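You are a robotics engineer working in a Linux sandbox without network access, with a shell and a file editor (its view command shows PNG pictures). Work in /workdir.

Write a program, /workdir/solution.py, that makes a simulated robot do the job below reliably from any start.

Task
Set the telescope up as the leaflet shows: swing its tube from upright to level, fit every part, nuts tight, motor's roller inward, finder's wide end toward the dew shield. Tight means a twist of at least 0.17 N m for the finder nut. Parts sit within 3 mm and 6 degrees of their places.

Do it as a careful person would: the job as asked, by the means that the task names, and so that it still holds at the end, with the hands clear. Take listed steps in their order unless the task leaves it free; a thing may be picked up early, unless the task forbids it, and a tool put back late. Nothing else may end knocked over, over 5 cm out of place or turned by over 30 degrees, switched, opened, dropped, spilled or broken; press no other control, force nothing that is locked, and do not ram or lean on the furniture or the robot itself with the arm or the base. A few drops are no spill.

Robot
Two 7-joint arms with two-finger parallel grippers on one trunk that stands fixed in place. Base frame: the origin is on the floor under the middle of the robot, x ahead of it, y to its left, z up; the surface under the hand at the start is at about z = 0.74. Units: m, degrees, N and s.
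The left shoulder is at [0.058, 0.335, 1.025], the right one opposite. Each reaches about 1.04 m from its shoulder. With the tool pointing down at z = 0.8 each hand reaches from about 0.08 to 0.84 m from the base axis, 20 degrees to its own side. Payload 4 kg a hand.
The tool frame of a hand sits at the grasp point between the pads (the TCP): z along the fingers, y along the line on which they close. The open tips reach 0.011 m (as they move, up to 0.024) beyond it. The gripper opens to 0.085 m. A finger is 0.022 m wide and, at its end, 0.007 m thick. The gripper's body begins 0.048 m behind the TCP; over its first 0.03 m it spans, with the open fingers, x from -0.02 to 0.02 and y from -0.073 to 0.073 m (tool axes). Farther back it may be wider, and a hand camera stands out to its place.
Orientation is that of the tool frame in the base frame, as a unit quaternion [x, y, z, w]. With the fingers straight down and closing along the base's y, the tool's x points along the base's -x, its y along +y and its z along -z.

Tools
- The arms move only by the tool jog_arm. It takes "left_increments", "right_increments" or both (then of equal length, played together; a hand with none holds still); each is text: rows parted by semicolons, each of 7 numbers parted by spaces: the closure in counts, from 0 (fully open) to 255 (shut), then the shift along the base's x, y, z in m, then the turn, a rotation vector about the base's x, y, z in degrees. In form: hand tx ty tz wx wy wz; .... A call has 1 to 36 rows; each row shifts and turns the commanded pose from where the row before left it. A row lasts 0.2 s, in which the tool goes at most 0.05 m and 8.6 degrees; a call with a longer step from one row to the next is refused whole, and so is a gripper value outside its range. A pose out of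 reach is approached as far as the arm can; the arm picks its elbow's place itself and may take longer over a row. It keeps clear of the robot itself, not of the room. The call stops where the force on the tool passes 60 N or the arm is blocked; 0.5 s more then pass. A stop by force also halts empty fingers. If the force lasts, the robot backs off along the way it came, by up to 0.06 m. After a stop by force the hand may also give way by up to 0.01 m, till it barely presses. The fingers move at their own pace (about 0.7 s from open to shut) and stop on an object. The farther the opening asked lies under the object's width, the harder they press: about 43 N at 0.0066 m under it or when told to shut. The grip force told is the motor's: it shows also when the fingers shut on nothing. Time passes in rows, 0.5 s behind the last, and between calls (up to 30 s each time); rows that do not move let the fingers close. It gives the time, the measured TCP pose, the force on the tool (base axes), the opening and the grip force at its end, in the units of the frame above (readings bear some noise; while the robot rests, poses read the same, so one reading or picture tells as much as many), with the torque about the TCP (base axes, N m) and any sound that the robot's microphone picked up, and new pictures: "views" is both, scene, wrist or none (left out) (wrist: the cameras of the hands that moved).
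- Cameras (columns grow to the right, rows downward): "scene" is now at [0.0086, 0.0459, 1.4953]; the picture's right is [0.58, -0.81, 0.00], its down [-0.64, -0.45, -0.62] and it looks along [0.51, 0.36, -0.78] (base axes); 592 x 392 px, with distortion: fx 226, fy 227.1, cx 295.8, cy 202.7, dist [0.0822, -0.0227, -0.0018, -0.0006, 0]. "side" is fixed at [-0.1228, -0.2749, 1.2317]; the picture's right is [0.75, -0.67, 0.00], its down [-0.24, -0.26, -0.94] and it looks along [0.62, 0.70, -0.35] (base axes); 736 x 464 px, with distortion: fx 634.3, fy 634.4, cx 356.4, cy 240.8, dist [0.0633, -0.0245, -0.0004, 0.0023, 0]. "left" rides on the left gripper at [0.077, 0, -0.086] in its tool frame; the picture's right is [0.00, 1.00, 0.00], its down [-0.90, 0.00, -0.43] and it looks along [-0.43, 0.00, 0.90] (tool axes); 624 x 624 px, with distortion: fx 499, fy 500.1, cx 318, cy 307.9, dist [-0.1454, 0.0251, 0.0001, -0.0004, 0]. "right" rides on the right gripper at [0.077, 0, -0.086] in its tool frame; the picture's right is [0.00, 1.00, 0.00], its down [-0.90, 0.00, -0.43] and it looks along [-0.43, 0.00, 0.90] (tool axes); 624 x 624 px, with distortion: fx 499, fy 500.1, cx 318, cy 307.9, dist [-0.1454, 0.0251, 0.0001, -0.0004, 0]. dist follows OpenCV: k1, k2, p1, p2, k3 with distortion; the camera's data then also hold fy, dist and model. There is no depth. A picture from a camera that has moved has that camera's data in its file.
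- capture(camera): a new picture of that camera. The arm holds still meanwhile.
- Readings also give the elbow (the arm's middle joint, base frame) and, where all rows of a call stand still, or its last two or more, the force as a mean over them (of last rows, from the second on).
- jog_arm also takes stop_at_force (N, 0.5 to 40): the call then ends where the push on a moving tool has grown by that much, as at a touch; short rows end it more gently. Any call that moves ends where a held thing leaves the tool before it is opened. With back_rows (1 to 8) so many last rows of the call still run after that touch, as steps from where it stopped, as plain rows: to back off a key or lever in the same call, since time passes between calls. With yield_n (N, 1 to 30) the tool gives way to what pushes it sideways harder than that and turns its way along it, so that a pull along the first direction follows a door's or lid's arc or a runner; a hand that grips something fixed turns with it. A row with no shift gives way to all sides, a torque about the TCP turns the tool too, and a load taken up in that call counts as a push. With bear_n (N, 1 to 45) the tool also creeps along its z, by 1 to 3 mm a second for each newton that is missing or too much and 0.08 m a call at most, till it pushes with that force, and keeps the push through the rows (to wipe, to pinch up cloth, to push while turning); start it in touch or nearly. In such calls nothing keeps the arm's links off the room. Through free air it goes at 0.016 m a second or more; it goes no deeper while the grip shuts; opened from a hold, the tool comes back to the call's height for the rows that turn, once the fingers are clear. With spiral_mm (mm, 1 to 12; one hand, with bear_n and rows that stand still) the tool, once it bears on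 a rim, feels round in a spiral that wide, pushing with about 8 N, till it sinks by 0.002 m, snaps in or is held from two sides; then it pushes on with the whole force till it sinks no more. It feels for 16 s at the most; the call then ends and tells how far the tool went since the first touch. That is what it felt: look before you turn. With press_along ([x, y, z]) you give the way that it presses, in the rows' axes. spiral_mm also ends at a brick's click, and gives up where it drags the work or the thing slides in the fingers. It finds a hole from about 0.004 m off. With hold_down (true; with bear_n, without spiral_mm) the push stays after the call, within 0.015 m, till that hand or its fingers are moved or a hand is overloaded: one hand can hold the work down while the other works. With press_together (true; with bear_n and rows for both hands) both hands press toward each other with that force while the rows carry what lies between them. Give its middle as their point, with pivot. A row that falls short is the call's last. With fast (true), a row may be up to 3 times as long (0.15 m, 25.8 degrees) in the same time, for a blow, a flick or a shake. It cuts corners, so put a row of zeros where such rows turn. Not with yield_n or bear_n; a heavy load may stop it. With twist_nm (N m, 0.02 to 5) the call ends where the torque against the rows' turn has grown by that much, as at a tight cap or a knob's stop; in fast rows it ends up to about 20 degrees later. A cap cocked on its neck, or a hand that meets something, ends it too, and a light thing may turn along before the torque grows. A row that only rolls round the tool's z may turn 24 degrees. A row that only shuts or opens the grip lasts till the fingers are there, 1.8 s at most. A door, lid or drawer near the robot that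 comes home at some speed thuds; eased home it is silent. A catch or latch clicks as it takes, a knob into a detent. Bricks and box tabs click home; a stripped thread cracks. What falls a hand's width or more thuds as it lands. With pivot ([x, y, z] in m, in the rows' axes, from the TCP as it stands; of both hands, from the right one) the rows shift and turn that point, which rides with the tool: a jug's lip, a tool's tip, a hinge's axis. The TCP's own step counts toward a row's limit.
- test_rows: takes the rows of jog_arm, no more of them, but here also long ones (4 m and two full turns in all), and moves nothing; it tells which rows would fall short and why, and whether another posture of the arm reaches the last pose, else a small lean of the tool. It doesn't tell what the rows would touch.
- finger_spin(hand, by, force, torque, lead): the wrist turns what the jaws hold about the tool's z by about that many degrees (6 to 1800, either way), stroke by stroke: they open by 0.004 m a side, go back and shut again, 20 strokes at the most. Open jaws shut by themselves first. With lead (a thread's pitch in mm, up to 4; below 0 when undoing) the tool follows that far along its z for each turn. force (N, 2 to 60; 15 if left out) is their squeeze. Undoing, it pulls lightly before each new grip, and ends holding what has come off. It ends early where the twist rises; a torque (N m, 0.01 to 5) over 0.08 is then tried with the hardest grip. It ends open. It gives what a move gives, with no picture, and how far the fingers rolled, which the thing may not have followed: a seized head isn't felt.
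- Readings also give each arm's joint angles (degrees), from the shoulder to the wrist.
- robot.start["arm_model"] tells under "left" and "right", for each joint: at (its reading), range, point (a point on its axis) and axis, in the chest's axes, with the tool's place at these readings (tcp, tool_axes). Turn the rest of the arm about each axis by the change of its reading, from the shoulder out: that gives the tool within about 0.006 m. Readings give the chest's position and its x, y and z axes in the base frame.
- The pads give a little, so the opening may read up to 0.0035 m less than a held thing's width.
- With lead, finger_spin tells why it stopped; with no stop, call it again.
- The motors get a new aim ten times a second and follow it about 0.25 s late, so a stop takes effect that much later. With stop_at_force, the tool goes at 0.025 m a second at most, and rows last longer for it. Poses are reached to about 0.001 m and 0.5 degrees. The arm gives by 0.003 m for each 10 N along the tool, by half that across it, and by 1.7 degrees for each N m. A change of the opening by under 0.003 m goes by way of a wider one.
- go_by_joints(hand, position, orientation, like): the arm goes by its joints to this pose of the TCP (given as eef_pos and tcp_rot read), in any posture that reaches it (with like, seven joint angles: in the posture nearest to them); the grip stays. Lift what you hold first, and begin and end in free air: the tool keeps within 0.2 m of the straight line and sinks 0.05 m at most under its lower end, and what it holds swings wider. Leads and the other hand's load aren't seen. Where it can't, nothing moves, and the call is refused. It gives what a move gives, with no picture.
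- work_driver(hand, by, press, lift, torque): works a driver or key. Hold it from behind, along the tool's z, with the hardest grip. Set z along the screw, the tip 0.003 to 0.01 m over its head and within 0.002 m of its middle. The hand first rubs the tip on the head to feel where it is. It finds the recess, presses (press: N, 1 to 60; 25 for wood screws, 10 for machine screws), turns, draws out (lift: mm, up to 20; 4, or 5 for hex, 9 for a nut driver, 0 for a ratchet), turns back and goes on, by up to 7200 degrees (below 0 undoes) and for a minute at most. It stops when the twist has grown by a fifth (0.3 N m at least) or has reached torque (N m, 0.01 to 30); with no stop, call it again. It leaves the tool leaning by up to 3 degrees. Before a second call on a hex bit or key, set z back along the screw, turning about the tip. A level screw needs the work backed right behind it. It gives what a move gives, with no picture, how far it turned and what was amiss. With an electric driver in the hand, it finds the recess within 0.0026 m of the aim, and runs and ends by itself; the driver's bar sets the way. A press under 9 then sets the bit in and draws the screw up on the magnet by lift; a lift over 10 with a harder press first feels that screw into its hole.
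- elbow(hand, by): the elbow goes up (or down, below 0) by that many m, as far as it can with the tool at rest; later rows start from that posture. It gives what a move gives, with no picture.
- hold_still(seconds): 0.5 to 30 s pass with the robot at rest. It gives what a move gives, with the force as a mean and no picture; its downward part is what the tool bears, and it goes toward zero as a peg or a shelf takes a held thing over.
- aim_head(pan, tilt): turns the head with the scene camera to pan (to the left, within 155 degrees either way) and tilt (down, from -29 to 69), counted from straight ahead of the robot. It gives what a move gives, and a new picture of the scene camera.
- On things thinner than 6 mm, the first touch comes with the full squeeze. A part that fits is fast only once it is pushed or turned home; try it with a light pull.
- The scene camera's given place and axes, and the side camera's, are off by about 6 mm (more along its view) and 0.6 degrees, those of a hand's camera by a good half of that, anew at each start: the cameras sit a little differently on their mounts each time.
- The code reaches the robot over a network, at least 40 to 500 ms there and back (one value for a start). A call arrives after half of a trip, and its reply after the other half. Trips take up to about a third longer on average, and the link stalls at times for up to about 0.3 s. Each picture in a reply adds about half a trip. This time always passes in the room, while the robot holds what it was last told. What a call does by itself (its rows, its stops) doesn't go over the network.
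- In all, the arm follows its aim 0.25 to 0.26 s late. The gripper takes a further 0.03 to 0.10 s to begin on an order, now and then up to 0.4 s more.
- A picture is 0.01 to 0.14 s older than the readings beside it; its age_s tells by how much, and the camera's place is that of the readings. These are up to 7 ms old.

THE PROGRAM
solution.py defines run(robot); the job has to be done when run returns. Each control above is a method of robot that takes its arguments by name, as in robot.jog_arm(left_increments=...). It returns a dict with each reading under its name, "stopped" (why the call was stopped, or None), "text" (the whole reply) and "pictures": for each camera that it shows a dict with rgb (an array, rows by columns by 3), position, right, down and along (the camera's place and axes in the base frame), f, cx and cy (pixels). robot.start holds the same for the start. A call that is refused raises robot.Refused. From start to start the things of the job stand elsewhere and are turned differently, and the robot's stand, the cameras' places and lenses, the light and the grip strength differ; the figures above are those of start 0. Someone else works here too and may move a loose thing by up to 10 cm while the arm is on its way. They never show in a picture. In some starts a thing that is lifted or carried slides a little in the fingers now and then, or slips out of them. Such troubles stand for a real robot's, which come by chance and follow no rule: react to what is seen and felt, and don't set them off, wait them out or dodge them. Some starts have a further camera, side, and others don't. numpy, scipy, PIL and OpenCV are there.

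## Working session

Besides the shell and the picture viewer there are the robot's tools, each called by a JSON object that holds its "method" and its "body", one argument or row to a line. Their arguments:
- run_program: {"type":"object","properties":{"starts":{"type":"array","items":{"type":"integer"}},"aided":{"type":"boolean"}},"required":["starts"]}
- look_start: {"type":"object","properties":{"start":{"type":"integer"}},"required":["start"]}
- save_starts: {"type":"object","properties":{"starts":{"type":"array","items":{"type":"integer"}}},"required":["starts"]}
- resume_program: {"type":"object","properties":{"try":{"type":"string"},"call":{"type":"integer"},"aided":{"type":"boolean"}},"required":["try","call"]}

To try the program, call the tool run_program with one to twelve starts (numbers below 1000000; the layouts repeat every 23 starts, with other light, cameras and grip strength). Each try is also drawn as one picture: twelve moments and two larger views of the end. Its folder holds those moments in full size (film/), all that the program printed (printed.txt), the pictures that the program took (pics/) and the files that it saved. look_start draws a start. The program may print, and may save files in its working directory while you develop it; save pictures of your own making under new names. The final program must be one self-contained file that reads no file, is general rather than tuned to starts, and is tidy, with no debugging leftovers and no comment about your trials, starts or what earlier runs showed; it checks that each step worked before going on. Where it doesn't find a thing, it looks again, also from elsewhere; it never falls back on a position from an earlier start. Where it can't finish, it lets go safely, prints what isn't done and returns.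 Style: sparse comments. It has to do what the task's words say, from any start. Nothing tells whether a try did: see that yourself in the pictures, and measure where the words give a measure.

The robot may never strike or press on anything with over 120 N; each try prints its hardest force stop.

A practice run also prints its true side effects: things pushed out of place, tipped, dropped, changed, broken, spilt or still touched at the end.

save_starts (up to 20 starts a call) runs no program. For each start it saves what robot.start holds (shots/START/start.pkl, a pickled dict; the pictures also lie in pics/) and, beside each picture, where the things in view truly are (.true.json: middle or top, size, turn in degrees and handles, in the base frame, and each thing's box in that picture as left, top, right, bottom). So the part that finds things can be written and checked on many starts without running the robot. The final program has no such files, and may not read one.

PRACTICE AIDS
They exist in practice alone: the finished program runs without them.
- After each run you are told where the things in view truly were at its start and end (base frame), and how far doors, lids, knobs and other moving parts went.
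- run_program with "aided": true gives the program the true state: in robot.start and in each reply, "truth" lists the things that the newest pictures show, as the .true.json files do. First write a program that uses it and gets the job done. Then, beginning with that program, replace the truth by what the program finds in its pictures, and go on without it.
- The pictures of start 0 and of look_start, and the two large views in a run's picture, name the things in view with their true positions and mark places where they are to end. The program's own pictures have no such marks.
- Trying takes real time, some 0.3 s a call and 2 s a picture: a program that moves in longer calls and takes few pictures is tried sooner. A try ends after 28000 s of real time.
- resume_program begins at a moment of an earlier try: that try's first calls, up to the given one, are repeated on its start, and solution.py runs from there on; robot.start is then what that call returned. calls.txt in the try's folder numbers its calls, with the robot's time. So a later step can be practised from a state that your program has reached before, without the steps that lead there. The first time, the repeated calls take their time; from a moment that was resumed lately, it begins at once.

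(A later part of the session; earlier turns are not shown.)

```bash
cd /workdir && cat src/c_view.py src/e_arm.py src/f_scene.py
```

```text
# ---------------------------------------------------------------- pictures and edge fitting

class Mount:
    """Where a camera really sits, relative to the place that its pictures give, and how it shows the wood."""

    def __init__(self):
        self.pose, self.woods = np.eye(4), []


class View:
    def __init__(self, picture, mount, tool=None, width=None):
        axes = np.column_stack([picture['right'], picture['down'], picture['along']])
        self.given = frame(Rotation.from_matrix(axes).as_matrix(), picture['position'])
        self.mount, self.tool, self.width = mount, tool, width
        self.f = np.array([picture['f'], picture.get('fy', picture['f'])])
        self.centre = np.array([picture['cx'], picture['cy']])
        self.dist = np.array(picture.get('dist', np.zeros(5)), float)
        self.rgb = np.asarray(picture['rgb'])[..., :3]
        self.size = np.array(self.rgb.shape[1::-1])
        image = cv2.GaussianBlur(self.rgb.astype(np.float32), (0, 0), 0.7)
        self.tone = np.sqrt(image * np.float32(120 / max(np.median(image[..., 1]), 30)) + 12)
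        self.fingers = [(hand_shape(width), tool)] if tool is not None else []

    @property
    def pose(self):
        return self.given @ self.mount.pose

    @property
    def eye(self):
        return self.pose[:3, 3]

    def warp(self, q):
        k1, k2, p1, p2, k3 = self.dist
        x, y = q[..., 0], q[..., 1]
        r = np.minimum(x * x + y * y, 2.5)
        g = 1 + r * (k1 + r * (k2 + r * k3))
        return np.stack([x * g + 2 * p1 * x * y + p2 * (r + 2 * x * x),
                         y * g + p1 * (r + 2 * y * y) + 2 * p2 * x * y], -1)

    def project(self, P):
        Q = apply(inv(self.pose), P)
        return self.warp(Q[..., :2] / np.maximum(Q[..., 2:], 1e-4)) * self.f + self.centre

    def rays(self, uv):
        goal = (np.asarray(uv, float) - self.centre) / self.f
        q = goal.copy()
        for _ in range(8):
            q += goal - self.warp(q)
        return unit(np.concatenate([q, np.ones_like(q[..., :1])], -1)) @ self.pose[:3, :3].T

    def inside(self, uv, margin=3):
        return ((uv > margin) & (uv < self.size - 1 - margin)).all(-1)

    def on_level(self, uv, z):
        d = self.rays(uv)
        return self.eye + d * ((z - self.eye[2]) / np.minimum(d[..., 2], -1e-3))[..., None]

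    def sees(self, P, blockers, slack=1.5 * MM):
        """Which points lie in the picture with none of the (shape, pose) blockers before them."""
        seen = self.inside(self.project(P))
        for shape, T in list(blockers) + self.fingers:
            to = P[seen] - self.eye
            if len(to):
                seen[seen] = shape.cast(T, self.eye, unit(to))[0] > np.linalg.norm(to, axis=1) - slack
        return seen


def lookup(image, uv):
    flat = uv.reshape(-1, uv.shape[-2], 2).astype(np.float32)
    out = cv2.remap(image, flat[..., 0], flat[..., 1], cv2.INTER_LINEAR, borderMode=cv2.BORDER_REPLICATE)
    return out.reshape(uv.shape[:-1] + image.shape[2:])


class Outline:
    """The visible edges of a shape in one view, each with the picture's edges found across it."""

    def __init__(self, view, shape, T, blockers, span, step=None):
        self.view = view
        distance = np.linalg.norm(apply(T, shape.middle) - view.eye)
        step = step or max(3 * distance / view.f[0], shape.reach / 60)
        local, tangent, shown = shape.edges(apply(inv(T), view.eye), step)
        keep = np.flatnonzero(view.sees(apply(T, local), [(shape, T)], 0.3 * MM))
        keep = keep[view.sees(apply(T, local[keep]), blockers, 3 * MM)]
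        uv = view.project(apply(T, local[keep]))
        along = unit(view.project(apply(T, local[keep] + 1e-4 * tangent[keep])) - uv)
        across = along[:, ::-1] * [1, -1]
        (da, ia, na), (db, ib, nb) = [shape.cast(T, view.eye, view.rays(uv + s * across)) for s in (-0.8, 0.8)]
        apart = np.abs(np.minimum(da, 9) - np.minimum(db, 9)) > 5 * MM
        trust = np.where(shape.paints[ia] != shape.paints[ib], 1.0, 0.35 * (apart | ((na * nb).sum(1) < 0.8)))
        real = trust > 0
        self.index, self.local, self.trust = keep[real], shown[keep][real], trust[real]
        self.uv, self.across = view.project(apply(T, self.local)), across[real]
        self.peaks, self.strength = self.scan(along[real], span)

    def scan(self, along, span):
        if not len(along):
            return np.zeros((0, 1)), np.zeros((0, 1))
        steps = np.arange(-span - 2, span + 3)
        line = self.uv[:, None] + steps[:, None] * self.across[:, None]
        tone = sum(lookup(self.view.tone, line + s * along[:, None]) for s in (-1.3, 0, 1.3)) / 3
        change = (tone[:, 2:] - tone[:, :-2]) / 2
        grey = change.mean(2, keepdims=True)
        g = np.sqrt(grey[..., 0] ** 2 + 3 * ((change - grey) ** 2).mean(2))
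        left, mid, right = g[:, :-2], g[:, 1:-1], g[:, 2:]
        peaks = steps[2:-2] + 0.5 * (left - right) / np.minimum(left - 2 * mid + right, -1e-6)
        strength = np.where((mid > left) & (mid >= right), mid ** 2 / (mid ** 2 + 0.22 ** 2), 0)
        return np.where(strength > 0, peaks, 0), strength * np.sqrt(mid / (mid.max(1, keepdims=True) + 1e-6))

    def offset(self, P):
        return ((self.view.project(P) - self.uv) * self.across).sum(1)

    def slopes(self, T):
        """Pixels across each edge per metre that its point moves."""
        P = apply(T, self.local)
        here = self.offset(P)
        return P, np.stack([self.offset(P + 1e-5 * e) - here for e in np.eye(3)], 1) / 1e-5

    def support(self, T, sigma=1.2):
        gap = self.peaks - self.offset(apply(T, self.local))[:, None]
        return (self.strength * np.exp(-0.5 * (gap / sigma) ** 2)).max(1)


def fit(views, place, spread, sigmas, blockers=(), x=None):
    """The numbers x, of this spread about zero, that lay the (shape, pose) pairs place(x, view) on the views' edges."""
    spread = np.asarray(spread, float)
    x = np.zeros(len(spread)) if x is None else x
    for sigma in sigmas:
        found = []
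        for view in views:
            items = place(x, view)
            varied = [place(x + step, view) for step in np.diag(spread * 1e-3)]
            for i, (shape, T) in enumerate(items):
                outline = Outline(view, shape, T, items[:i] + items[i + 1:] + list(blockers), int(2.5 * sigma + 2))
                if len(outline.uv):
                    P, slopes = outline.slopes(T)
                    J = np.stack([((apply(other[i][1], outline.local) - P) * slopes).sum(1) for other in varied], 1)
                    found.append((J / 1e-3, outline.peaks, outline.strength, outline.trust))
        if not found:
            break
        J, peaks, strength, trust = (np.concatenate(column) for column in zip(*found))
        change = np.zeros(len(x))
        for _ in range(25):
            gap = peaks - (J @ change)[:, None]
            like = strength * np.exp(-0.5 * (gap / sigma) ** 2)
            total = like.sum(1)
            weighted = J.T * trust * total / (total + 0.25) / (6 * sigma ** 2)
            pull = weighted @ ((like * gap).sum(1) / (total + 1e-9)) - x / spread - change
            change += np.linalg.solve(weighted @ J + np.eye(len(x)), pull)
        x = x + change * spread
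    return x


def edge_support(views, shape, T, blockers=(), sigma=1.2):
    """The share of the shape's visible edges that the pictures show, and how many samples say so."""
    outlines = [Outline(view, shape, T, blockers, int(2.5 * sigma + 1)) for view in views]
    outlines = [o for o in outlines if len(o.uv)]
    weight = sum(o.trust.sum() for o in outlines)
    return sum(o.trust @ o.support(T, sigma) for o in outlines) / (weight + 1e-9), weight


# ---------------------------------------------------------------- the arm

class Trouble(Exception):
    """A step did not work."""


class Refusal(Trouble):
    """The robot would not make a call."""


class Dropped(Trouble):
    """The held part left the fingers."""


class Kinematics:
    def __init__(self, start, side):
        model = start['arm_model'][side]
        chest = frame(np.array(start['chest axes'], float).T, start['chest position'])
        self.zero = np.radians(model['at'])
        self.limits = np.radians(np.array(model['range']) + np.outer([8, 8, 8, 4, 8, 5, 8], [1, -1]))
        self.limits[3, 0] = np.radians(22)
        self.points, self.axes = apply(chest, model['point']), unit(np.array(model['axis']) @ chest[:3, :3].T)
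        self.tool = chest @ frame(Rotation.from_matrix(np.array(model['tool_axes']).T).as_matrix(), model['tcp'])
        self.cross = np.array([np.cross(a, np.eye(3)).T for a in self.axes])
        self.shoulder = self.points[1]

    def chain(self, Q):
        """Joint points, joint axes and tool poses for rows of joint angles."""
        n = len(Q)
        R, t = np.tile(np.eye(3), (n, 1, 1)), np.zeros((n, 3))
        points, axes = np.empty((n, 7, 3)), np.empty((n, 7, 3))
        for j, K in enumerate(self.cross):
            points[:, j], axes[:, j] = R @ self.points[j] + t, R @ self.axes[j]
            a = (Q[:, j] - self.zero[j])[:, None, None]
            R = R @ (np.eye(3) + np.sin(a) * K + (1 - np.cos(a)) * (K @ K))
            t = points[:, j] - R @ self.points[j]
        tools = np.tile(np.eye(4), (n, 1, 1))
        tools[:, :3, :3], tools[:, :3, 3] = R @ self.tool[:3, :3], R @ self.tool[:3, 3] + t
        return points, axes, tools

    def settle(self, T, Q, rounds=20):
        """From each row of Q, the joint angles that reach T with the third joint kept; and which do."""
        Q, free = np.array(Q, float), [0, 1, 3, 4, 5, 6]
        for _ in range(rounds):
            points, axes, tools = self.chain(Q)
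            error = np.c_[T[:3, 3] - tools[:, :3, 3],
                          0.3 * Rotation.from_matrix(T[:3, :3] @ tools[:, :3, :3].transpose(0, 2, 1)).as_rotvec()]
            reached = np.abs(error).max(1) < 1e-4
            if reached.all():
                break
            J = np.concatenate([np.cross(axes, tools[:, None, :3, 3] - points), 0.3 * axes], 2)[:, free]
            step = np.linalg.solve(J @ J.transpose(0, 2, 1) + 1e-4 * np.eye(6), J @ error[..., None])[..., 0]
            Q[:, free] += step / np.maximum(1, np.abs(step).max(1, keepdims=True) / 0.7)
        return Q, reached

    def allowed(self, Q):
        return ((Q >= self.limits[:, 0]) & (Q <= self.limits[:, 1])).all(-1)

    def strain(self, Q):
        room = np.minimum(Q - self.limits[:, 0], self.limits[:, 1] - Q)
        straight_wrist = np.maximum(0, 1 - np.abs(Q[..., 5]) / 0.35)
        return (np.abs(Q[..., 2]) + 0.4 * np.abs(Q[..., 4]) + 1.5 * straight_wrist + (Q[..., 5] < 0)
                + (np.maximum(0, 1 - room / 0.3) ** 2).sum(-1))

    def postures(self, T):
        """Joint angles that reach T with the elbow up, the easiest first."""
        wrist = T[:3, 3] - 0.31 * T[:3, 2] - self.shoulder
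        reach = np.linalg.norm(wrist)
        if not 0.245 < reach < 0.73:
            return []
        bend = np.arccos(np.clip((reach ** 2 - 0.42 ** 2 - 0.314 ** 2) / (2 * 0.42 * 0.314), -1, 1))
        lean = np.arccos(wrist[2] / reach) - np.arcsin(0.314 * np.sin(bend) / reach)
        seeds = np.array([[-np.arctan2(wrist[1], wrist[0]), lean, swivel, bend, 0, 0.9, 0]
                          for swivel in (0, -0.5, 0.5, -1, 1)])
        _, axes, tools = self.chain(seeds)
        for seed, axis, tool in zip(seeds, axes, tools):
            x = align(T[:3, 2], tool[:3, 2]) @ T[:3, 0]
            seed[6] = np.arctan2(np.cross(tool[:3, 0], x) @ axis[6], tool[:3, 0] @ x)
        Q, reached = self.settle(T, seeds)
        Q = np.vstack([Q[reached], Q[reached] * [1, 1, 1, 1, 1, -1, 1] + np.pi * np.array([0, 0, 0, 0, 1, 0, 1])])
        Q = (Q + np.pi) % (2 * np.pi) - np.pi
        Q = Q[self.allowed(Q) & (np.abs(Q[:, 4]) < 2.1)]
        return list(Q[np.argsort(self.strain(Q))])

    def near(self, T, q):
        """The joint angles for T that continue from q, or None."""
        Q, reached = self.settle(T, [q])
        return Q[0] if reached[0] and self.allowed(Q[0]) and np.abs(Q[0] - q).max() < 1.2 else None


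def closure(width):
    return int(np.clip(round(np.interp(width, [0.0001, 0.0284, 0.0524, 0.085], [255, 170, 100, 0])), 0, 255))


class Arm:
    """The left arm's readings and plain moves. aim is the commanded pose, which the tool follows within a mm."""

    def __init__(self, robot):
        self.robot, self.reading = robot, dict(robot.start)
        self.kinematics = Kinematics(robot.start, 'left')
        self.mount = Mount()
        self.camera = inv(self.tool) @ View(robot.start['pictures']['left'], self.mount).given
        self.aim, self.grip = self.tool, closure(self.width)

    @property
    def tool(self):
        return frame(Rotation.from_quat(self.reading['left_tcp_rot']).as_matrix(), self.reading['left_eef_pos'])

    @property
    def joints(self):
        return np.radians(self.reading['left_joint angles'])

    @property
    def width(self):
        return self.reading['left_width']

    @property
    def force(self):
        return np.array(self.reading['left_wrist_force'])

    def call(self, control, aim=None, **arguments):
        """Makes a call that should end at the aim; returns why it was stopped, or None."""
        try:
            reply = getattr(self.robot, control)(**arguments)
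        except self.robot.Refused as refusal:
            raise Refusal(f'{control} was refused: {refusal}')
        self.reading.update(reply)
        self.aim = self.tool if aim is None or reply['stopped'] or not close(aim, self.tool, 2.5 * MM, 1) else aim
        return reply['stopped']

    def follow(self, poses, pace=0.045, spin=8.4, rest=0, **options):
        rows, last = [], self.aim
        for T in poses:
            step = difference(T, last)
            n = int(max(1, np.ceil(np.linalg.norm(step[:3]) / pace), np.ceil(np.degrees(np.linalg.norm(step[3:])) / spin)))
            text = f'{self.grip} ' + ' '.join(f'{v / n:.6f}' for v in (*step[:3], *np.degrees(step[3:])))
            rows += [(text, nudged(last, step * (i + 1) / n)) for i in range(n)]
            last = T
        rows += [(f'{self.grip} 0 0 0 0 0 0', last)] * rest
        for i in range(0, len(rows), 36):
            texts, aims = zip(*rows[i:i + 36])
            stopped = self.call('jog_arm', aims[-1], left_increments=';'.join(texts), **options)
            if stopped:
                return stopped
        return None

    def swing_to(self, T, q):
        return self.call('go_by_joints', T, hand='left', position=T[:3, 3].tolist(),
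                         orientation=Rotation.from_matrix(T[:3, :3]).as_quat().tolist(), like=np.degrees(q).tolist())

    def set_grip(self, counts):
        self.grip = counts
        self.follow([], rest=1)

    def view(self):
        picture = self.robot.capture(camera='left')['pictures']['left']
        return View(picture, self.mount, self.tool, self.width)


# ---------------------------------------------------------------- the parts and the scene

def turns_about(axis, count):
    return [frame(turn(axis, 360 * i / count)) for i in range(count)]


class Grip:
    """A place of the tool in a part's frame, with the finger tips 8 mm past the spot."""

    def __init__(self, spot, across, toward, width, cost):
        self.width, self.cost = width * MM, cost
        self.pose = frame(np.column_stack([np.cross(across, toward), across, toward]),
                          np.array(spot) * MM - toward * (finger_tip(self.width) - 8 * MM))


def grips(spots, across, width, cost=0.0, flips=(1,), toward=-Z, pitches=(0, 12, 24, 36, 48, 60)):
    return [Grip(spot, flip * across, turn(across, pitch) @ toward, width, cost + 0.3 * rank + (pitch / 30) ** 2)
            for rank, spot in enumerate(spots) for flip in flips for pitch in {*pitches, *np.negative(pitches)}]


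def heights(*zs):
    return [(0, 0, z) for z in zs]


class Part:
    """turns: what leaves it the same; rests: the ways it can lie; entry: how deep it goes into its seat, in mm."""

    def __init__(self, name, shape, paint, turns, rests, grips, on_tube, seat, entry, way=-Z):
        self.name, self.shape, self.paint, self.turns, self.rests = name, shape, paint, turns, rests
        self.grips = sorted(grips, key=lambda grip: grip.cost)
        self.on_tube, self.seat, self.entry, self.way = on_tube, seat, entry * MM, way
        self.pose, self.fitted = None, False

    @property
    def middle(self):
        return apply(self.pose, self.shape.middle)

    def same_pose(self, A, B, distance, degrees):
        centre = frame(None, self.shape.middle)
        return any(close(A @ T @ centre, B @ centre, distance, degrees) for T in self.turns)


def make_parts():
    once, twice, round_z, both = turns_about(Z, 1), turns_about(Z, 2), turns_about(Z, 24), (1, -1)
    up, lying, over = np.eye(3), turn(Y, 90), turn(Y, 180)

    def lens(name, shape, height, width, on_tube, seat):
        return Part(name, shape, shape.paints[1], round_z, [up, lying, over], grips(heights(height - 16, height - 11), Y, width),
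                    on_tube, seat, 22)

    def nut(side):
        return Part('finder nut', NUT, 'brass', round_z, [up, lying, over], grips(heights(10.5, 12.5), Y, 25),
                    True, shift(0, side * STUD, RAIL + 6), 13)

    rolled = [g for roll in (-45, -25, 25, 45)
              for g in grips([(-24, 0, 32)], turn(X, roll) @ Y, 20.4, 1 + (roll / 30) ** 2, both, turn(X, roll) @ -Z, (0, 24, 40))]
    return [
        Part('keypad', KEYPAD, 'white', twice, [up, over], grips(heights(17, 19.5, 22), Y, 40) + grips(heights(14), X, 70, 1),
             False, shift(*KEYPAD_TRAY, PLATE), 7),
        Part('battery pack', BATTERY, 'yellow', twice, [up], grips(heights(22, 26), Y, 34) + grips(heights(22, 26), X, 58, 1),
             False, shift(*BATTERY_TRAY, PLATE), 10),
        lens('blue eyepiece', eyepiece(58, 'blue'), 58, 36, False, shift(*BLUE_CUP, 20)),
        lens('green eyepiece', eyepiece(52, 'green'), 52, 36, False, shift(*GREEN_CUP, 20)),
        Part('roller motor', MOTOR, 'black', once, [up], grips(heights(27, 33), Y, 42, 0, both) + grips(heights(40), X, 38, 2, both),
             False, shift(*MOTOR_TRAY, MOTOR_FLOOR), 8),
        Part('dew shield', DEW_SHIELD, 'black', turns_about(X, 24), [up, lying], grips([(0, 0, -4)], Y, 58.6),
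             True, shift(0, FLANGE - 30, 0) @ frame(turn(Z, 90)), FLANGE - CELL_END, Y),
        Part('counterweight', COUNTERWEIGHT, 'steel', round_z, [up, lying], grips(heights(13, 16), Y, 32),
             True, shift(0, PEG, PEG_FOOT), 28),
        Part('finder bracket', BRACKET, 'orange', twice, [up, turn(X, 90)], grips(heights(19, 23), Y, 17) + grips(heights(19, 23), X, 27, 0.5),
             True, shift(0, 0, RAIL) @ frame(turn(Z, 90)), 19),
        nut(-1), nut(1),
        Part('finder scope', FINDER, 'white', once, [up, turn(X, 76), turn(X, -76)],
             grips([(0, 0, 32), (-24, 0, 32)], Y, 20.4, 0, both) + rolled,
             True, shift(0, 0, RAIL + 6) @ frame(turn(Z, -90)), 23),
        lens('barlow lens', BARLOW, 60, 39.4, True, shift(0, DIAGONAL, 22)),
        lens('red eyepiece', eyepiece(66, 'red'), 66, 36, True, shift(0, DIAGONAL, 60))]


def tube_pose(stand, swing):
    return stand @ shift(*PIVOT) @ frame(turn(X, swing - 90))


class Scene:
    """What is known of where things are. swing is the tube's angle from upright, in degrees."""

    def __init__(self):
        self.stand = self.ground = self.leaflet = None
        self.swing = 0.0
        self.parts = make_parts()

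    @property
    def tube(self):
        return tube_pose(self.stand, self.swing)

    def seat(self, part):
        return (self.tube if part.on_tube else self.stand) @ part.seat

    def move_stand(self, stand, swing):
        old = self.stand, self.tube
        self.stand, self.swing = stand, swing
        for part in self.parts:
            if part.fitted:
                part.pose = (self.stand, self.tube)[part.on_tube] @ inv(old[part.on_tube]) @ part.pose

    def floor(self, P):
        """The height of the table, the board or the stand's plate under the points."""
        board, plate = np.abs(apply(inv(self.ground @ shift(-45, 0, 0)), P)), np.abs(apply(inv(self.stand), P))
        return self.ground[2, 3] + MM * (BOARD_TOP * ((board[:, 0] < 0.16) & (board[:, 1] < 0.36)) - BOARD_TOP
                                         + PLATE * ((plate[:, 0] < 0.09) & (plate[:, 1] < 0.16)))

    def slope_near(self, point, reach):
        """The way down over an edge within this reach of the point, or None."""
        ways = np.array([T[:3, 0] for T in turns_about(Z, 16)])
        heights = self.floor(point + (reach + 4 * MM) * ways)
        return unit((heights.mean() - heights) @ ways) if np.ptp(heights) > MM else None

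    def laid(self, shape, R, point):
        """The shape turned by R and let down with its middle over the point."""
        T = frame(R, point - R @ shape.middle)
        P = apply(T, shape.points)
        sunk = self.floor(P) - P[:, 2]
        lift = min(sunk.max(), np.percentile(sunk[P[:, 2] < P[:, 2].min() + 3 * MM], 50) + 4 * MM)
        return moved(T, lift * Z)

    def fixtures(self):
        if self.stand is None:
            return []
        return [(STAND, self.stand), (TUBE, self.tube)] + [(LEAFLET, self.leaflet)] * (self.leaflet is not None)

    def things(self, without=None):
        return self.fixtures() + [(p.shape, p.pose) for p in self.parts if p.pose is not None and p is not without]

    def obstacles(self, without=None):
        room = [(BOARD, self.ground), (ROOM, self.ground)] if self.ground is not None else []
        return self.things(without) + room + [(TRUNK, np.eye(4))]
```

```bash
cd /workdir && cat src/g_plan.py src/h_find.py src/k_robot.py
```

```text
# ---------------------------------------------------------------- planning

class Body:
    """The arm as balls, with its fingers at some opening and perhaps a load (shape, pose in the tool)."""

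    def __init__(self, kinematics, width, load=None):
        self.kinematics = kinematics
        _, self.points, self.radii = hand_at(int(round(np.clip(width, 0, 0.085) / MM)))
        if load:
            self.points = np.vstack([self.points, apply(load[1], load[0].points)])
            self.radii = np.r_[self.radii, np.zeros(len(load[0].points))]

    def gap(self, T, obstacles, q=None, cap=0.04):
        P, radii = apply(T, self.points), self.radii
        if q is not None:
            joints = self.kinematics.chain(q[None])[0][0]
            links = np.vstack([np.linspace(joints[2], joints[3], 4), np.linspace(joints[3], joints[5], 10)])
            arm = np.vstack([P, links]), np.r_[radii, np.full(len(links), 0.055)]
        for shape, pose in obstacles:
            cap = shape.clearance(pose, *(arm if q is not None and shape is not TRUNK else (P, radii)), cap)
        return cap


def joint_line(a, b, step):
    return np.linspace(a, b, 2 + int(np.abs(b - a).max() / step))


def route(body, start, goal, obstacles, clutter):
    """Postures on a way from start to goal that keeps clear of the obstacles and above the clutter, or None."""
    kinematics = body.kinematics
    ends = kinematics.chain(np.array([start, goal]))[2]
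    groups = [(group, margin, np.array([body.gap(T, group, q) for T, q in zip(ends, (start, goal))]))
              for group, margin in ((obstacles, 0.03), (clutter, 0.0))]

    def clear(a, b):
        Q = joint_line(a, b, 0.035)
        tools = kinematics.chain(Q)[2]
        for i in np.argsort(np.arange(len(Q)) % 6, kind='stable'):
            away = np.array([np.linalg.norm(difference(tools[i], T) * [1, 1, 1, 0.05, 0.05, 0.05]) for T in ends])
            if any(body.gap(tools[i], group, Q[i]) < min(margin, (gaps - 3 * MM + 0.25 * away).min())
                   for group, margin, gaps in groups):
                return False
        return True

    def raised(q, lean, fold):
        return np.clip(q + [0, -lean, 0, fold, 0, lean - fold, 0], *kinematics.limits.T)

    lifts = ((0.15, 0), (0.3, 0.15), (0.3, -0.1), (0.5, 0.3), (0.5, 0), (0.75, 0.45), (0.75, 0.1), (1.0, 0.5))
    options = [[]] + [[raised((start + goal) / 2, *lift)] for lift in lifts[:5]]
    options += [[raised(start, *a), raised(goal, *b)]
                for a, b in sorted(itertools.product(lifts, repeat=2), key=lambda pair: pair[0][0] + pair[1][0])]
    known = {}
    for via in options:
        legs = list(zip([start] + via, via + [goal]))
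        for a, b in legs[:1] + legs[:0:-1]:
            key = (a.tobytes(), b.tobytes())
            if key not in known:
                known[key] = clear(a, b)
            if not known[key]:
                break
        else:
            return [q for a, b in legs for q in straight_legs(kinematics, a, b)]
    return None


def straight_legs(kinematics, a, b):
    """Postures from a to b between which the tool neither bows far out nor sags."""
    P = kinematics.chain(np.linspace(a, b, 11))[2][:, :3, 3]
    bow = np.linalg.norm(P - np.linspace(P[0], P[-1], 11), axis=1).max()
    if bow < 0.13 and P[:, 2].min() > P[[0, -1], 2].min() - 0.025:
        return [b]
    return straight_legs(kinematics, a, (a + b) / 2) + straight_legs(kinematics, (a + b) / 2, b)


def viewpoints(camera, shoulder, target, distance, toward):
    """(cost, tool pose) from which the hand camera looks at the target from about this direction."""
    outward = unit((target - shoulder) * [1, 1, 0])
    directions = [toward] + [turn(Z, swing) @ turn(np.cross(outward, Z), lean) @ Z
                             for lean in (15, 30, 45) for swing in range(0, 360, 45)] + [Z]
    for direction, roll, farther in itertools.product(directions, (0, -45, 45, -90, 90, 180), (1, 1.15, 1.3)):
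        along = -unit(direction)
        right = unit(np.cross(turn(Z, roll) @ -outward, along))
        pose = frame(np.column_stack([right, np.cross(along, right), along]), target - along * distance * farther)
        yield angle_between(direction, toward) / 15 + abs(roll) / 180 + 5 * (farther - 1), pose @ inv(camera)


# ---------------------------------------------------------------- finding things by paint and outline

# Relative to the wood: lightness, redness and blueness, then their spreads.
PAINTS = {
    'wood': [(0, -0.01, 0, 0.29, 0.04, 0.04), (-0.7, -0.02, 0.03, 0.35, 0.05, 0.07)],
    'slate': [(-0.97, -0.22, 0.41, 0.39, 0.04, 0.1), (-0.51, -0.23, 0.45, 0.22, 0.04, 0.04)],
    'black': [(-0.8, -0.2, 0.43, 0.25, 0.04, 0.05), (-1.25, -0.17, 0.39, 0.39, 0.05, 0.11)],
    'white': [(0.46, -0.16, 0.2, 0.25, 0.04, 0.05), (0, -0.14, 0.2, 0.25, 0.04, 0.07)],
    'paper': [(0.2, -0.15, 0.2, 0.35, 0.04, 0.07), (-0.5, -0.17, 0.33, 0.4, 0.05, 0.1)],
    'steel': [(0.34, -0.16, 0.2, 0.28, 0.04, 0.05), (-0.1, -0.18, 0.15, 0.28, 0.04, 0.06)],
    'brass': [(-0.65, 0.07, -0.68, 0.27, 0.06, 0.15), (-0.1, 0.03, -0.53, 0.25, 0.04, 0.09), (0.5, -0.1, -0.2, 0.2, 0.06, 0.2)],
    'orange': [(-0.1, 0.4, -0.24, 0.25, 0.07, 0.12), (-0.53, 0.47, -0.43, 0.43, 0.09, 0.27)],
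    'yellow': [(-0.17, -0.03, -1.1, 0.3, 0.05, 0.4)],
    'red': [(-0.6, 0.8, 0.13, 0.3, 0.2, 0.09)],
    'green': [(-0.7, -0.75, -0.2, 0.35, 0.2, 0.09)],
    'blue': [(-0.5, -0.46, 0.92, 0.35, 0.15, 0.18)],
    'glass': [(-1.11, -0.31, 0.77, 0.44, 0.08, 0.16)]}
LAYERS = [*PAINTS, 'foreign', 'none']


def likelihoods(view):
    """At half size, how well each paint explains each pixel. The camera's colours are judged by the wood."""
    rgb = cv2.resize(view.rgb, None, fx=0.5, fy=0.5, interpolation=cv2.INTER_AREA).astype(np.float32) + 0.5
    red, blue = rgb[..., 0] / rgb[..., 1], rgb[..., 2] / rgb[..., 1]
    wooden = (red > 1.03) & (red < 1.5) & (blue > 0.48) & (blue < 0.88) & (red > 1.3 * blue) & (rgb[..., 1] > 40)
    if wooden.mean() > 0.3 or not view.mount.woods:
        view.mount.woods.append(np.median(rgb[wooden | ~wooden.any()], 0))
    q = np.log((rgb / np.median(view.mount.woods, 0) + 0.08) / 1.08).transpose(2, 0, 1)
    light = q.mean(0)
    features = light, q[0] - q[1] + 0.05 * light, q[2] - q[1] - 0.2 * light
    return np.array([sum((1 + sum(((f - m) / s) ** 2 for f, m, s in zip(features, c, c[3:])) / 6) ** -4.5 / np.prod(c[3:]).item()
                         for c in clusters) / len(clusters) for clusters in PAINTS.values()], np.float32)


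class Look:
    """A view with, per paint, how much better it explains each pixel than the things known to be there (-1 to 1)."""

    def __init__(self, view, things):
        self.view, self.things = view, things
        like = likelihoods(view)
        height, width = like.shape[1:]
        uv = np.stack(np.meshgrid(np.arange(2, view.size[0], 6), np.arange(2, view.size[1], 6)), -1)
        rays = view.rays(uv.reshape(-1, 2))
        nearest, expected = np.full(len(rays), np.inf), np.full(len(rays), 'wood', 'U8')
        for shape, T in things + view.fingers:
            depth, index, _ = shape.cast(T, view.eye, rays)
            expected, nearest = np.where(depth < nearest, shape.paints[index], expected), np.minimum(depth, nearest)
        known, hidden = like[0], np.zeros((height, width), bool)
        for paint in set(expected) - {'wood', 'hole'}:
            mask = cv2.dilate((expected == paint).reshape(uv.shape[:2]).astype(np.uint8), np.ones((3, 3)))
            mask = cv2.resize(mask, (width, height), interpolation=cv2.INTER_NEAREST) > 0
            if paint in ('paper', 'hand', 'wall'):
                hidden |= mask
            else:
                known = np.maximum(known, like[LAYERS.index(paint)] * mask)
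        self.layers = np.concatenate([np.clip(np.log((like + 0.1) / (known + 1)) / 2.5, -1, 1),
                                      [-1 / (1 + known / 3), 0 * known]]) * ~hidden
        self.layers[:, [0, -1]] = self.layers[:, :, [0, -1]] = 0

    def read(self, layers, uv):
        u, v = np.clip((uv / 2 + 0.25).astype(int), 0, np.array(self.layers.shape[:0:-1]) - 1).T
        return self.layers[layers, v.T, u.T]

    def shows(self, point, reach):
        around = point + 0.6 * min(reach, 0.04) * np.array([0 * Z, X, -X, Y, -Y])
        return self.view.sees(around, self.things).mean() > 0.7

    def match(self, shape, T, offsets):
        """For the shape at T plus each offset: the area that agrees in paint, and the area compared."""
        eye, middle, n = self.view.eye, apply(T, shape.middle), 28
        step = 2.3 * shape.reach / n
        grid = (np.indices((n, n)).reshape(2, -1).T - (n - 1) / 2) * step @ align(Z, middle - eye)[:, :2].T + middle
        rays = unit(grid - eye)
        _, index, normal = shape.cast(T, eye, rays)
        paints = shape.paints[index]
        mirrors = (paints == 'steel') & (rays[:, 2] - 2 * (rays * normal).sum(1) * normal[:, 2] < 0.15)
        rim = (cv2.dilate((index >= 0).reshape(n, n).astype(np.uint8), np.ones((5, 5))).ravel() > 0) & (index < 0)
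        own = (index >= 0) & ~mirrors & (paints != 'hole')
        layers = np.array([LAYERS.index(p) if p in LAYERS else LAYERS.index('foreign') for p in shape.paints])[index]
        moves = self.view.project(middle + offsets) - self.view.project(middle)
        values = self.read(layers[own | rim], self.view.project(grid[own | rim]) + moves[:, None])
        return values @ np.where(own, 1, 0.5)[own | rim] * step ** 2, own.sum() * step ** 2


def paint_peaks(looks, paint, points, size, count):
    """The places, among a grid of points 5 mm apart, where the looks show most of a paint."""
    total, weight = np.zeros(points.shape[:2]), np.full(points.shape[:2], 0.2)
    for look in looks:
        seen = look.view.sees(points[::3, ::3].reshape(-1, 3), look.things).reshape(points[::3, ::3].shape[:2])
        seen = np.kron(seen, np.ones((3, 3)))[:len(points), :points.shape[1]]
        total += seen * np.maximum(look.read(LAYERS.index(paint), look.view.project(points)), 0)
        weight += seen
    amount = cv2.GaussianBlur(total / weight, (0, 0), size / (5 * MM))
    peaks = (amount == cv2.dilate(amount, np.ones((7, 7)))) & (amount > max(0.03, 0.15 * amount.max()))
    return points[peaks][np.argsort(-amount[peaks])[:count]]


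def level_grid(xs, ys, z):
    return np.stack([*np.meshgrid(np.arange(*xs, 5), np.arange(*ys, 5)), ], -1) @ np.eye(2, 3) * MM + z * MM * Z


def best_matches(looks, shape, poses, step=4 * MM):
    """(agreeing area, its share, pose) for each pose at its best shift on the level, the best first."""
    offsets = (np.indices((11, 11)).reshape(2, -1).T - 5) * step @ np.eye(2, 3)
    found = []
    for T in poses:
        agreeing, compared = (sum(column) / len(looks) for column in zip(*[look.match(shape, T, offsets) for look in looks]))
        found.append((agreeing.max(), agreeing.max() / (compared + 1e-9), moved(T, offsets[agreeing.argmax()])))
    return sorted(found, key=lambda f: -f[0])


def nearest_looks(looks, point, reach, count=4):
    looks = [look for look in looks if look.shows(point, reach)]
    return sorted(looks, key=lambda look: np.linalg.norm(look.view.eye - point))[:count]


def paint_share(looks, shape, T):
    agreeing, compared = (sum(column) for column in zip(*[look.match(shape, T, np.zeros((1, 3))) for look in looks]))
    return agreeing[0] / (compared + 1e-9)


def refined(views, shape, T, spread, sigmas, blockers):
    """The pose T fitted to the views' edges, free to shift and turn about its middle by about the spread."""
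    centre = frame(None, shape.middle)
    place = lambda x, view: [(shape, nudged(T @ centre, x) @ inv(centre))]
    return place(fit(views, place, spread, sigmas, blockers), None)[0][1]


class Sighting:
    """A pose of a shape, with how well paint and edges bear it out."""

    def __init__(self, looks, shape, pose):
        self.pose = pose
        self.paint = paint_share(looks, shape, pose)
        self.edges = edge_support([look.view for look in looks], shape, pose, looks[0].things)[0]
        self.score = self.paint + self.edges


def resting_poses(scene, part, point):
    """The ways in which the part may lie with its middle over the point."""
    shape, poses = part.shape, []
    downhill = scene.slope_near(point, shape.reach)
    for rest in part.rests:
        period = 360 / sum(angle_between(rest @ T[:3, :3] @ rest.T @ Z, Z) < 1 for T in part.turns)
        yaws = np.arange(0, period, np.clip(0.55 / shape.reach, 10, 24)) if period > 20 else [0]
        for yaw in yaws:
            poses.append(scene.laid(shape, turn(Z, yaw) @ rest, point))
    for lean in (18, 36, 52) if downhill is not None and shape.reach < 0.025 else ():
        poses.append(scene.laid(shape, turn(np.cross(Z, downhill), lean), point))
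    return poses


def settled(scene, part, looks, T):
    """A sighting of the part from a rough pose on the table."""
    shape, views = part.shape, [look.view for look in looks]
    middle = apply(T, shape.middle)
    T = scene.laid(shape, T[:3, :3], middle)
    height, lean = (4 * MM, 0.2) if scene.slope_near(middle, shape.reach) is not None else (1.5 * MM, 0.015)
    lean = max(lean, 0.15 * (T[2, 2] < 0.95))
    pixel = min(np.linalg.norm(view.eye - middle) / view.f[0] for view in views)
    sigmas = np.geomspace(max(3 * MM / pixel, 3), 1, 5)
    return Sighting(looks, shape, refined(views, shape, T, [6 * MM, 6 * MM, height, lean, lean, 0.2], sigmas, looks[0].things))


def sightings(scene, part, looks):
    """Where the looks may show the part, the likeliest first."""
    shape = part.shape
    points = apply(scene.ground, level_grid((-260, 330), (-570, 590), 1.3 * shape.middle[2] / MM + 30 * (shape is DEW_SHIELD)))
    rough = []
    for peak in paint_peaks(looks, part.paint, points, shape.reach / 2.5, 5):
        near = nearest_looks(looks, peak, shape.reach)
        if near:
            matches = best_matches(near[:3], shape, resting_poses(scene, part, peak))
            unlike = [m for m in matches if not part.same_pose(m[2], matches[0][2], 1, 40)]
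            rough += [(area, T, near) for area, share, T in matches[:1] + unlike[:1] if share > 0.12]
    rough.sort(key=lambda r: -r[0])
    return sorted((settled(scene, part, near, T) for _, T, near in rough[:6]), key=lambda s: -s.score)


# ---------------------------------------------------------------- moving and looking

class Mover:
    def __init__(self, robot):
        self.arm, self.scene = Arm(robot), Scene()
        self.kinematics = self.arm.kinematics
        self.held = None

    def body(self, width=None):
        load = self.held and (self.held.part.shape, self.held.pose)
        return Body(self.kinematics, self.arm.width if width is None else width, load)

    def make_room(self):
        """Raises both hands and swings the right arm out of the way."""
        reading = self.arm.reading
        left, right = np.array(reading['left_eef_pos']), np.array(reading['right_eef_pos'])
        self.arm.call('jog_arm', **{f'{side}_increments': ';'.join([f'0 0 0 {max(0, 1.19 - p[2]) / 8:.5f} 0 0 0'] * 8)
                                    for side, p in (('left', left), ('right', right))})
        out = right - self.kinematics.shoulder * [1, -1, 1]
        step = (-25 - np.degrees(np.arctan2(out[1], out[0]))) / 20
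        path = np.array([turn(Z, step * i) @ out for i in range(21)])
        rows = [f'0 {dx:.5f} {dy:.5f} 0 0 0 {step:.3f}' for dx, dy, _ in np.diff(path, axis=0)]
        if self.arm.call('jog_arm', right_increments=';'.join(rows)):
            raise Trouble('the right arm could not be moved aside')

    def path_to(self, q):
        clutter = [(CLUTTER, shift(550, 400, 1070) if self.scene.ground is None else self.scene.ground)]
        return route(self.body(), self.arm.joints, q, self.scene.obstacles(self.held and self.held.part), clutter)

    def travel(self, T, q, path=None):
        """Goes through free air to the pose T, in the posture q."""
        path = path or self.path_to(q)
        if path is None:
            raise Trouble('there is no free way')
        for posture, pose in zip(path, [*self.kinematics.chain(np.array(path))[2][:-1], T]):
            try:
                stopped = self.arm.swing_to(pose, posture)
            except Refusal as e:
                print('  refused', e)
                between = self.kinematics.chain(joint_line(self.arm.joints, posture, 0.08))[2]
                stopped = self.arm.follow([*between[1:-1], pose])
            if stopped or not close(pose, self.arm.tool, 0.01, 3):
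                raise Trouble(f'the arm did not get through: {stopped}')
            if np.abs(self.arm.joints - posture).max() > 0.3: print('  drift', np.round(np.degrees(posture)), np.round(np.degrees(self.arm.joints - posture)))

    def move(self, poses, **options):
        stopped = self.arm.follow(poses, **options)
        if stopped:
            raise Trouble(f'the arm was stopped: {stopped}')

    def look_at(self, target, distance, toward=Z, without=None):
        """Takes a picture of the target from the best place within reach; None if there is none."""
        obstacles, blockers, body = self.scene.obstacles(), self.scene.things(without), self.body()
        places = sorted(viewpoints(self.arm.camera, self.kinematics.shoulder, target, distance, toward), key=lambda c: c[0])
        ranked = []
        for cost, T in places:
            if ranked and cost > min(c for c, _, _ in ranked) + 0.6:
                break
            eye = (T @ self.arm.camera)[:3, 3]
            ray = unit(target - eye)[None]
            if any(shape.cast(pose, eye, ray)[0][0] < np.linalg.norm(target - eye) - 0.03 for shape, pose in blockers):
                continue
            for q in self.kinematics.postures(T)[:1]:
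                if body.gap(T, obstacles, q) > 0.028:
                    ranked.append((cost + self.kinematics.strain(q) + 0.15 * np.abs(q - self.arm.joints).max(), T, q))
        for _, T, q in sorted(ranked, key=lambda c: c[0])[:4]:
            path = self.path_to(q)
            if path:
                self.travel(T, q, path)
                return self.arm.view()
        return None
```

```bash
cd /workdir && cat dev/lay.py dev/fake.py dev/run_survey.py dev/label.py dev/t_find.py dev/build.py dev/gmm.py dev/mont.py
```

```text
"""layouts from truth"""
import json,glob,pickle,sys
sys.path.insert(0,'/workdir/dev')
from lib import *
def truth(s):
    T={}
    for f in sorted(glob.glob(f'/workdir/shots/{s%23}/pics/*.true.json')):
        for t in json.load(open(f))['things']: T[(t['name'],tuple(t['centre']))]=t
    return list(T.values())
def start(s): return pickle.load(open(f'/workdir/shots/{s}/start.pkl','rb'))
def stand_of(T):
    for t in T:
        if t['name']=='telescope tube': return frame(None,np.array(t['pivot'])-[0.04,0,0.2])
        if t['name']=='telescope stand': return frame(None,[*t['centre'][:2],0.749])
def part_pose(p,t):
    yaw=t['yaw']+(90 if p.name in('keypad','battery pack','roller motor') else 0)
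    R=turn(Z,yaw)
    if p.name=='dew shield': R=turn(Z,90)
    elif t['tilt']>60: R=R@p.rests[1]
    return frame(R,np.array(t['centre'])-R@p.shape.middle)
def fill(scene,T):
    scene.stand=scene.ground=stand_of(T); scene.leaflet=scene.stand@shift(268,343,-9)
    T=list(T)
    for p in scene.parts:
        t=next((t for t in T if t['name']==p.name),None)
        if t: T.remove(t); p.pose=part_pose(p,t); p.truth=t
def lines(v,items,scale=1.5,rot=False,im=None,col=(0,255,0),step=0.004):
    if im is None: im=cv2.resize((255*np.clip(v.rgb[...,::-1]/255.*1.2,0,1)**0.85).astype('uint8'),None,fx=scale,fy=scale,interpolation=cv2.INTER_CUBIC)
    for sh,T in items:
        P=apply(T,sh.edges(apply(inv(T),v.eye),step)[0]); P=P[v.sees(P,[(sh,T)])]
        P=P[(apply(inv(v.pose),P)[:,2]>0.03)]
        for u in v.project(P): cv2.circle(im,tuple(np.round(((u+0.5)*scale-0.5)*16).astype(int)),9,col,-1,cv2.LINE_AA,4)
    return cv2.rotate(im,cv2.ROTATE_180) if rot else im
def show(ims,cols=None,out='/tmp/a.png'):
    cols=cols or len(ims); rows=[]
    for i in range(0,len(ims),cols):
        r=ims[i:i+cols]; H=max(x.shape[0] for x in r)
        rows.append(np.hstack([cv2.copyMakeBorder(x,0,H-x.shape[0],0,4,0) for x in r]))
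    W=max(r.shape[1] for r in rows)
    cv2.imwrite(out,np.vstack([cv2.copyMakeBorder(r,0,4,0,W-r.shape[1],0) for r in rows]))
NOM=frame(Rotation.from_matrix(np.array([[0,1,0],[-0.9022,0,-0.4313],[-0.4313,0,0.9022]]).T).as_matrix(),[0.077,0,-0.0864])
def load_view(png,mount,width=0.085):
    p=json.load(open(png[:-4]+'.json')); p['rgb']=cv2.imread(png)[...,::-1]
    v=View(p,mount)
    if 'left' in png.split('/')[-1]:
        v.tool=v.given@inv(NOM); v.width=width; v.fingers=[(hand_shape(width),v.tool)]
    v.name=png
    return v
def run_views(folder,mount):
    return [load_view(f,mount) for f in sorted(glob.glob(folder+'/pics/*_left.png'))]
"""kinematic stand-in for the robot, to dry-run plans"""
from lay import *
class Fake:
    class Refused(Exception): pass
    def __init__(s,n):
        s.start=start(n); s.start['truth']=truth(n); s.k=Kinematics(s.start,'left'); s.r=dict(s.start); s.q=np.radians(s.r['left_joint angles'])
        s.T=frame(Rotation.from_quat(s.r['left_tcp_rot']).as_matrix(),s.r['left_eef_pos']); s.t=0; s.cam=inv(s.T)@View(s.start['pictures']['left'],Mount()).given; s.w=0.085
    def out(s):
        return {'stopped':None,'text':'','time_s':round(s.t,1),'left_eef_pos':s.T[:3,3].tolist(),'left_tcp_rot':Rotation.from_matrix(s.T[:3,:3]).as_quat().tolist(),'left_joint angles':np.degrees(s.q).tolist(),'left_width':s.w}
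    def jog_arm(s,left_increments=None,**k):
        for row in (left_increments or '').split(';'):
            if not row: continue
            v=np.array(row.split(),float); assert np.linalg.norm(v[1:4])<=0.05 and np.linalg.norm(v[4:])<=8.6
            s.T=nudged(s.T,np.r_[v[1:4],np.radians(v[4:])]); s.t+=0.2
            s.w=np.interp(v[0],[0,100,170,255],[0.085,0.0524,0.0284,0.0001])
            q=s.q.copy(); q[2]*=0.9
            Q,ok=s.k.settle(s.T,[q]); s.q=Q[0]
            if not ok[0]: print('  unreachable',np.round(s.T[:3,3],3))
        s.t+=0.5
        return s.out()
    def go_by_joints(s,hand,position,orientation,like):
        s.T=frame(Rotation.from_quat(orientation).as_matrix(),position); q=np.radians(like); s.t+=0.9+np.degrees(np.abs(q-s.q).max())/20; s.q=q
        return s.out()
    def capture(s,camera):
        C=s.T@s.cam
        return {'pictures':{'left':dict(s.start['pictures']['left'],position=C[:3,3],right=C[:3,0],down=C[:3,1],along=C[:3,2])}}
def run(robot):
    m = Mover(robot); arm, scene = m.arm, m.scene
    for t in robot.start['truth']:
        if t['name'] == 'telescope tube': stand = frame(None, np.array(t['pivot']) - [0.04, 0, 0.2])
    m.make_room()
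    v = m.look_at(np.array([0.52, 0.48, 0.75]), 0.6, unit([-0.35, -0.05, 1]))
    scene.stand = scene.ground = stand; scene.leaflet = stand @ shift(255, 320, -9)
    P = lambda *p: apply(stand, np.array(p) * MM)
    todo = [(P(-30, -50, 50), 0.33, (-0.4, -0.6, 1))]
    todo += [(P(x, y, 0), 0.45, Z) for x, y in ((-110, -340), (130, -330), (130, -100), (130, 100), (130, 360), (-110, 330), (-110, 110), (-110, -110))]
    todo += [(P(-20, 50, 90), 0.33, (-0.45, 0.7, 1))]
    for target, d, toward in todo:
        if m.look_at(target, d, unit(toward)) is None: print('none', target)
from lay import *
RUNS=[(int(f.split('start')[1]),f) for f in sorted(glob.glob('/workdir/runs/00[79]_start*'))]
if __name__=='__main__':
  cal={}; pix=[]
  for s,f in RUNS:
    m=Mount(); V=run_views(f,m)[1:]; sc=Scene(); fill(sc,truth(s)); G=sc.stand
    def place(x,view):
        S=nudged(G,np.r_[x[:3],0,0,x[3]]); C=view.pose@inv(view.given@nudged(np.eye(4),x[5:]))
        return [(STAND,C@S),(TUBE,C@tube_pose(S,x[4]))]
    x=fit(V,place,[.01,.01,.005,.05,2]+[.004]*3+[.008]*3,(8,5,3,2,1.3,1))
    m.pose=nudged(np.eye(4),x[5:]); sc.stand=nudged(G,np.r_[x[:3],0,0,x[3]]); sc.ground=sc.stand
    cal[s]=(m.pose,sc.stand); print(s,np.round(x*1000,1))
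    good=[]
    for p in sc.parts:
        if p.pose is None: continue
        ok=p.truth['tilt']<3 or p.name=='dew shield'
        if ok:
            T=p.pose; y=fit(V,lambda x,v:[(p.shape,nudged(T,np.r_[x[:3],0,0,x[3]]))],[.002,.002,.002,.03],(2,1.3),sc.things(p)); p.pose=nudged(T,np.r_[y[:3],0,0,y[3]]); good.append(p)
    for i,v in enumerate(V):
        uv=np.stack(np.meshgrid(np.arange(4,620,2),np.arange(4,620,2)),-1); R=v.rays(uv.reshape(-1,2))
        ground=Shape([box((-240,480),(-370,560),(-20,-9),'table'),block(320,720,(-9,0),'board',-45,0)])
        big=Shape([box((-60,60),(-60,60),(-30,70),'skip')]); lf=Shape([box((-130,150),(-260,260),(0,280),'skip')])
        items=[(ground,sc.ground,'g'),(STAND,sc.stand,'stand'),(TUBE,sc.tube,'tube'),(lf,sc.leaflet,'l'),(*v.fingers[0],'h')]+[(p.shape,p.pose,p.name) if p in good else (big,frame(None,p.middle),'x') for p in sc.parts if p.pose is not None]
        D=np.full(len(R),np.inf); lab=np.zeros(len(R),int); names=['']; nz=np.zeros(len(R))
        for sh,T,n in items:
            d,ix,nm=sh.cast(T,v.eye,R); w=d<D; D[w]=d[w]; lab[w]=len(names)+ix[w]; nz[w]=nm[w,2]; names+=[(n,str(k)) for k in sh.paints[:-1]]
        L=lab.reshape(uv.shape[:2]).astype(np.float32); k=np.ones((3,3),'uint8'); inner=(cv2.erode(L,k)==cv2.dilate(L,k)).ravel()
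        rgb=cv2.GaussianBlur(v.rgb.astype(np.float32),(0,0),0.7)[uv[...,1],uv[...,0]].reshape(-1,3)
        d={}
        for j,n in enumerate(names):
            w=np.flatnonzero(inner&(lab==j))
            if n and len(w) and n[1]!='skip':
                if len(w)>1500: w=np.random.choice(w,1500,replace=False)
                d.setdefault(n,[]).append(np.c_[rgb[w],nz[w]])
        pix.append((s,i,{n:np.vstack(a).astype(np.float32) for n,a in d.items()}))
  pickle.dump(cal,open('cal.pkl','wb')); pickle.dump(pix,open('pix.pkl','wb'))
import sys,time
from lay import *
from label import RUNS
cal=pickle.load(open('cal.pkl','rb'))
sel=[int(a) for a in sys.argv[1:]]
for s,f in RUNS:
    if sel and s not in sel: continue
    m=Mount(); m.pose=cal[s][0]; V=run_views(f,m)[1:]; tr=Scene(); fill(tr,truth(s))
    sc=Scene(); sc.stand=sc.ground=cal[s][1]; sc.leaflet=tr.leaflet
    t=time.time(); L=[Look(v,sc.things()+[(ROOM_THINGS,sc.ground)]) for v in V]; print('start',s,round(time.time()-t,1))
    for p,q in zip(sc.parts,tr.parts):
        t=time.time(); S=sightings(sc,p,L)
        out=[]
        for x in S[:4]:
            mid=apply(x.pose,p.shape.middle)
            q=min((q for q in tr.parts if q.name==p.name),key=lambda q:np.linalg.norm(q.middle-mid))
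            d=np.linalg.norm(mid-q.middle)*1000; tilt=angle_between(x.pose[:3,2],Z)
            ok=p.same_pose(x.pose,q.pose,1,12) or q.truth['tilt']>10
            out.append(f'[{x.paint:.2f} {x.edges:.2f} d{d:.0f} t{tilt:.0f}{"" if ok else " ROT"}]')
        print(f'  {p.name[:14]:14} t{q.truth["tilt"]}',*out,round(time.time()-t,1))
import sys,glob
files=sorted(glob.glob('/workdir/src/[a-y]_*.py'))
src=''.join(open(f).read() for f in files)
open('/workdir/dev/lib.py','w').write("import os; os.environ['OMP_NUM_THREADS']=os.environ['OPENBLAS_NUM_THREADS']='1'\n"+src)
open('/workdir/solution.py','w').write(src+''.join('\n\n'+open(f).read() for f in sys.argv[1:]))
import pickle,numpy as np
pix=pickle.load(open('/workdir/dev/pix.pkl','rb'))
rng=np.random.default_rng(0); F={}
def feat(rgb,W):
    q=np.log((rgb/W+0.08)/1.08); l=q.mean(1)
    return np.c_[l,q[:,0]-q[:,1]+0.05*l,q[:,2]-q[:,1]-0.2*l]
ref={}
for s,i,d in pix: ref.setdefault(s,[]).append(np.median(np.vstack([d[k] for k in (('g','board'),('g','table')) if k in d])[:,:3],0))
for s,i,d in pix:
    W=np.median(ref[s],0)
    for (n,p),a in d.items():
        f=feat(a[:,:3],W)
        if n=='g': p='wood'
        elif n in('h','tube') and p!='white': continue
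        elif n=='stand' and p!='slate': continue
        elif p in('steel','alloy'): p='steel'; f=f[a[:,3]>0.9]
        elif 'eyepiece' in n and p!='black': 
            F.setdefault('glass',[]).append(f[a[:,3]>0.9]); f=f[a[:,3]<0.5]
        elif n=='tube': continue
        F.setdefault(p,[]).append(f)
F={k:np.vstack(v) for k,v in F.items()}
def em(f,K):
    f=f[rng.choice(len(f),min(len(f),20000),replace=False)]
    c=f-f.mean(0); u=np.linalg.svd(c/[3,1,1],full_matrices=False)[2][0]; o=np.argsort((c/[3,1,1])@u)
    mu=np.array([np.median(f[i],0) for i in np.array_split(o,K)]); sd=np.tile(f.std(0),(K,1))
    for it in range(60):
        d=(((f[:,None]-mu)/sd)**2).sum(2); p=(1+d/6)**-4.5/sd.prod(1); r=p/p.sum(1,keepdims=True); w=r*9/(6+d)
        mu=(w[...,None]*f[:,None]).sum(0)/w.sum(0)[:,None]; sd=np.sqrt((w[...,None]*(f[:,None]-mu)**2).sum(0)/r.sum(0)[:,None])
    return mu,sd
w=F['wood']; print(np.polyfit(w[:,0],w[:,2],1),np.polyfit(w[:,0],w[:,1],1))
for k,K in dict(wood=1,slate=2,black=2,white=1,steel=2,brass=2,orange=2,yellow=1,red=1,green=1,blue=1,glass=1).items():
    mu,sd=em(F[k],K)
    print(f"    '{k}': ["+', '.join('('+', '.join(f'{v:.2f}' for v in (*m,*np.maximum(s*1.25,[0.22,0.035,0.04])))+')' for m,s in zip(mu,sd))+'],',len(F[k]))
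import cv2,numpy as np,sys
def mont(files,cols=3,scale=1.0,gain=1.3,out='/tmp/a.png',rot=True,crop=None):
    ims=[]
    for f in files:
        im=cv2.imread(f) if isinstance(f,str) else f
        if rot: im=cv2.rotate(im,cv2.ROTATE_180)
        if crop: im=im[crop[1]:crop[3],crop[0]:crop[2]]
        im=(255*np.clip(im/255.*gain,0,1)**0.85).astype('uint8')
        im=cv2.resize(im,None,fx=scale,fy=scale,interpolation=cv2.INTER_CUBIC if scale>1 else cv2.INTER_AREA)
        if isinstance(f,str): cv2.putText(im,f.split('/')[-1][:-4],(3,12),0,0.45,(0,255,255),1)
        ims.append(im)
    H=max(i.shape[0] for i in ims); W=max(i.shape[1] for i in ims)
    ims=[cv2.copyMakeBorder(i,0,H-i.shape[0],0,W-i.shape[1],0) for i in ims]
    while len(ims)%cols: ims.append(np.zeros_like(ims[0]))
    cv2.imwrite(out,np.vstack([np.hstack(ims[i:i+cols]) for i in range(0,len(ims),cols)]))
if __name__=='__main__':
    mont(sys.argv[3:],int(sys.argv[1]),float(sys.argv[2]))
```

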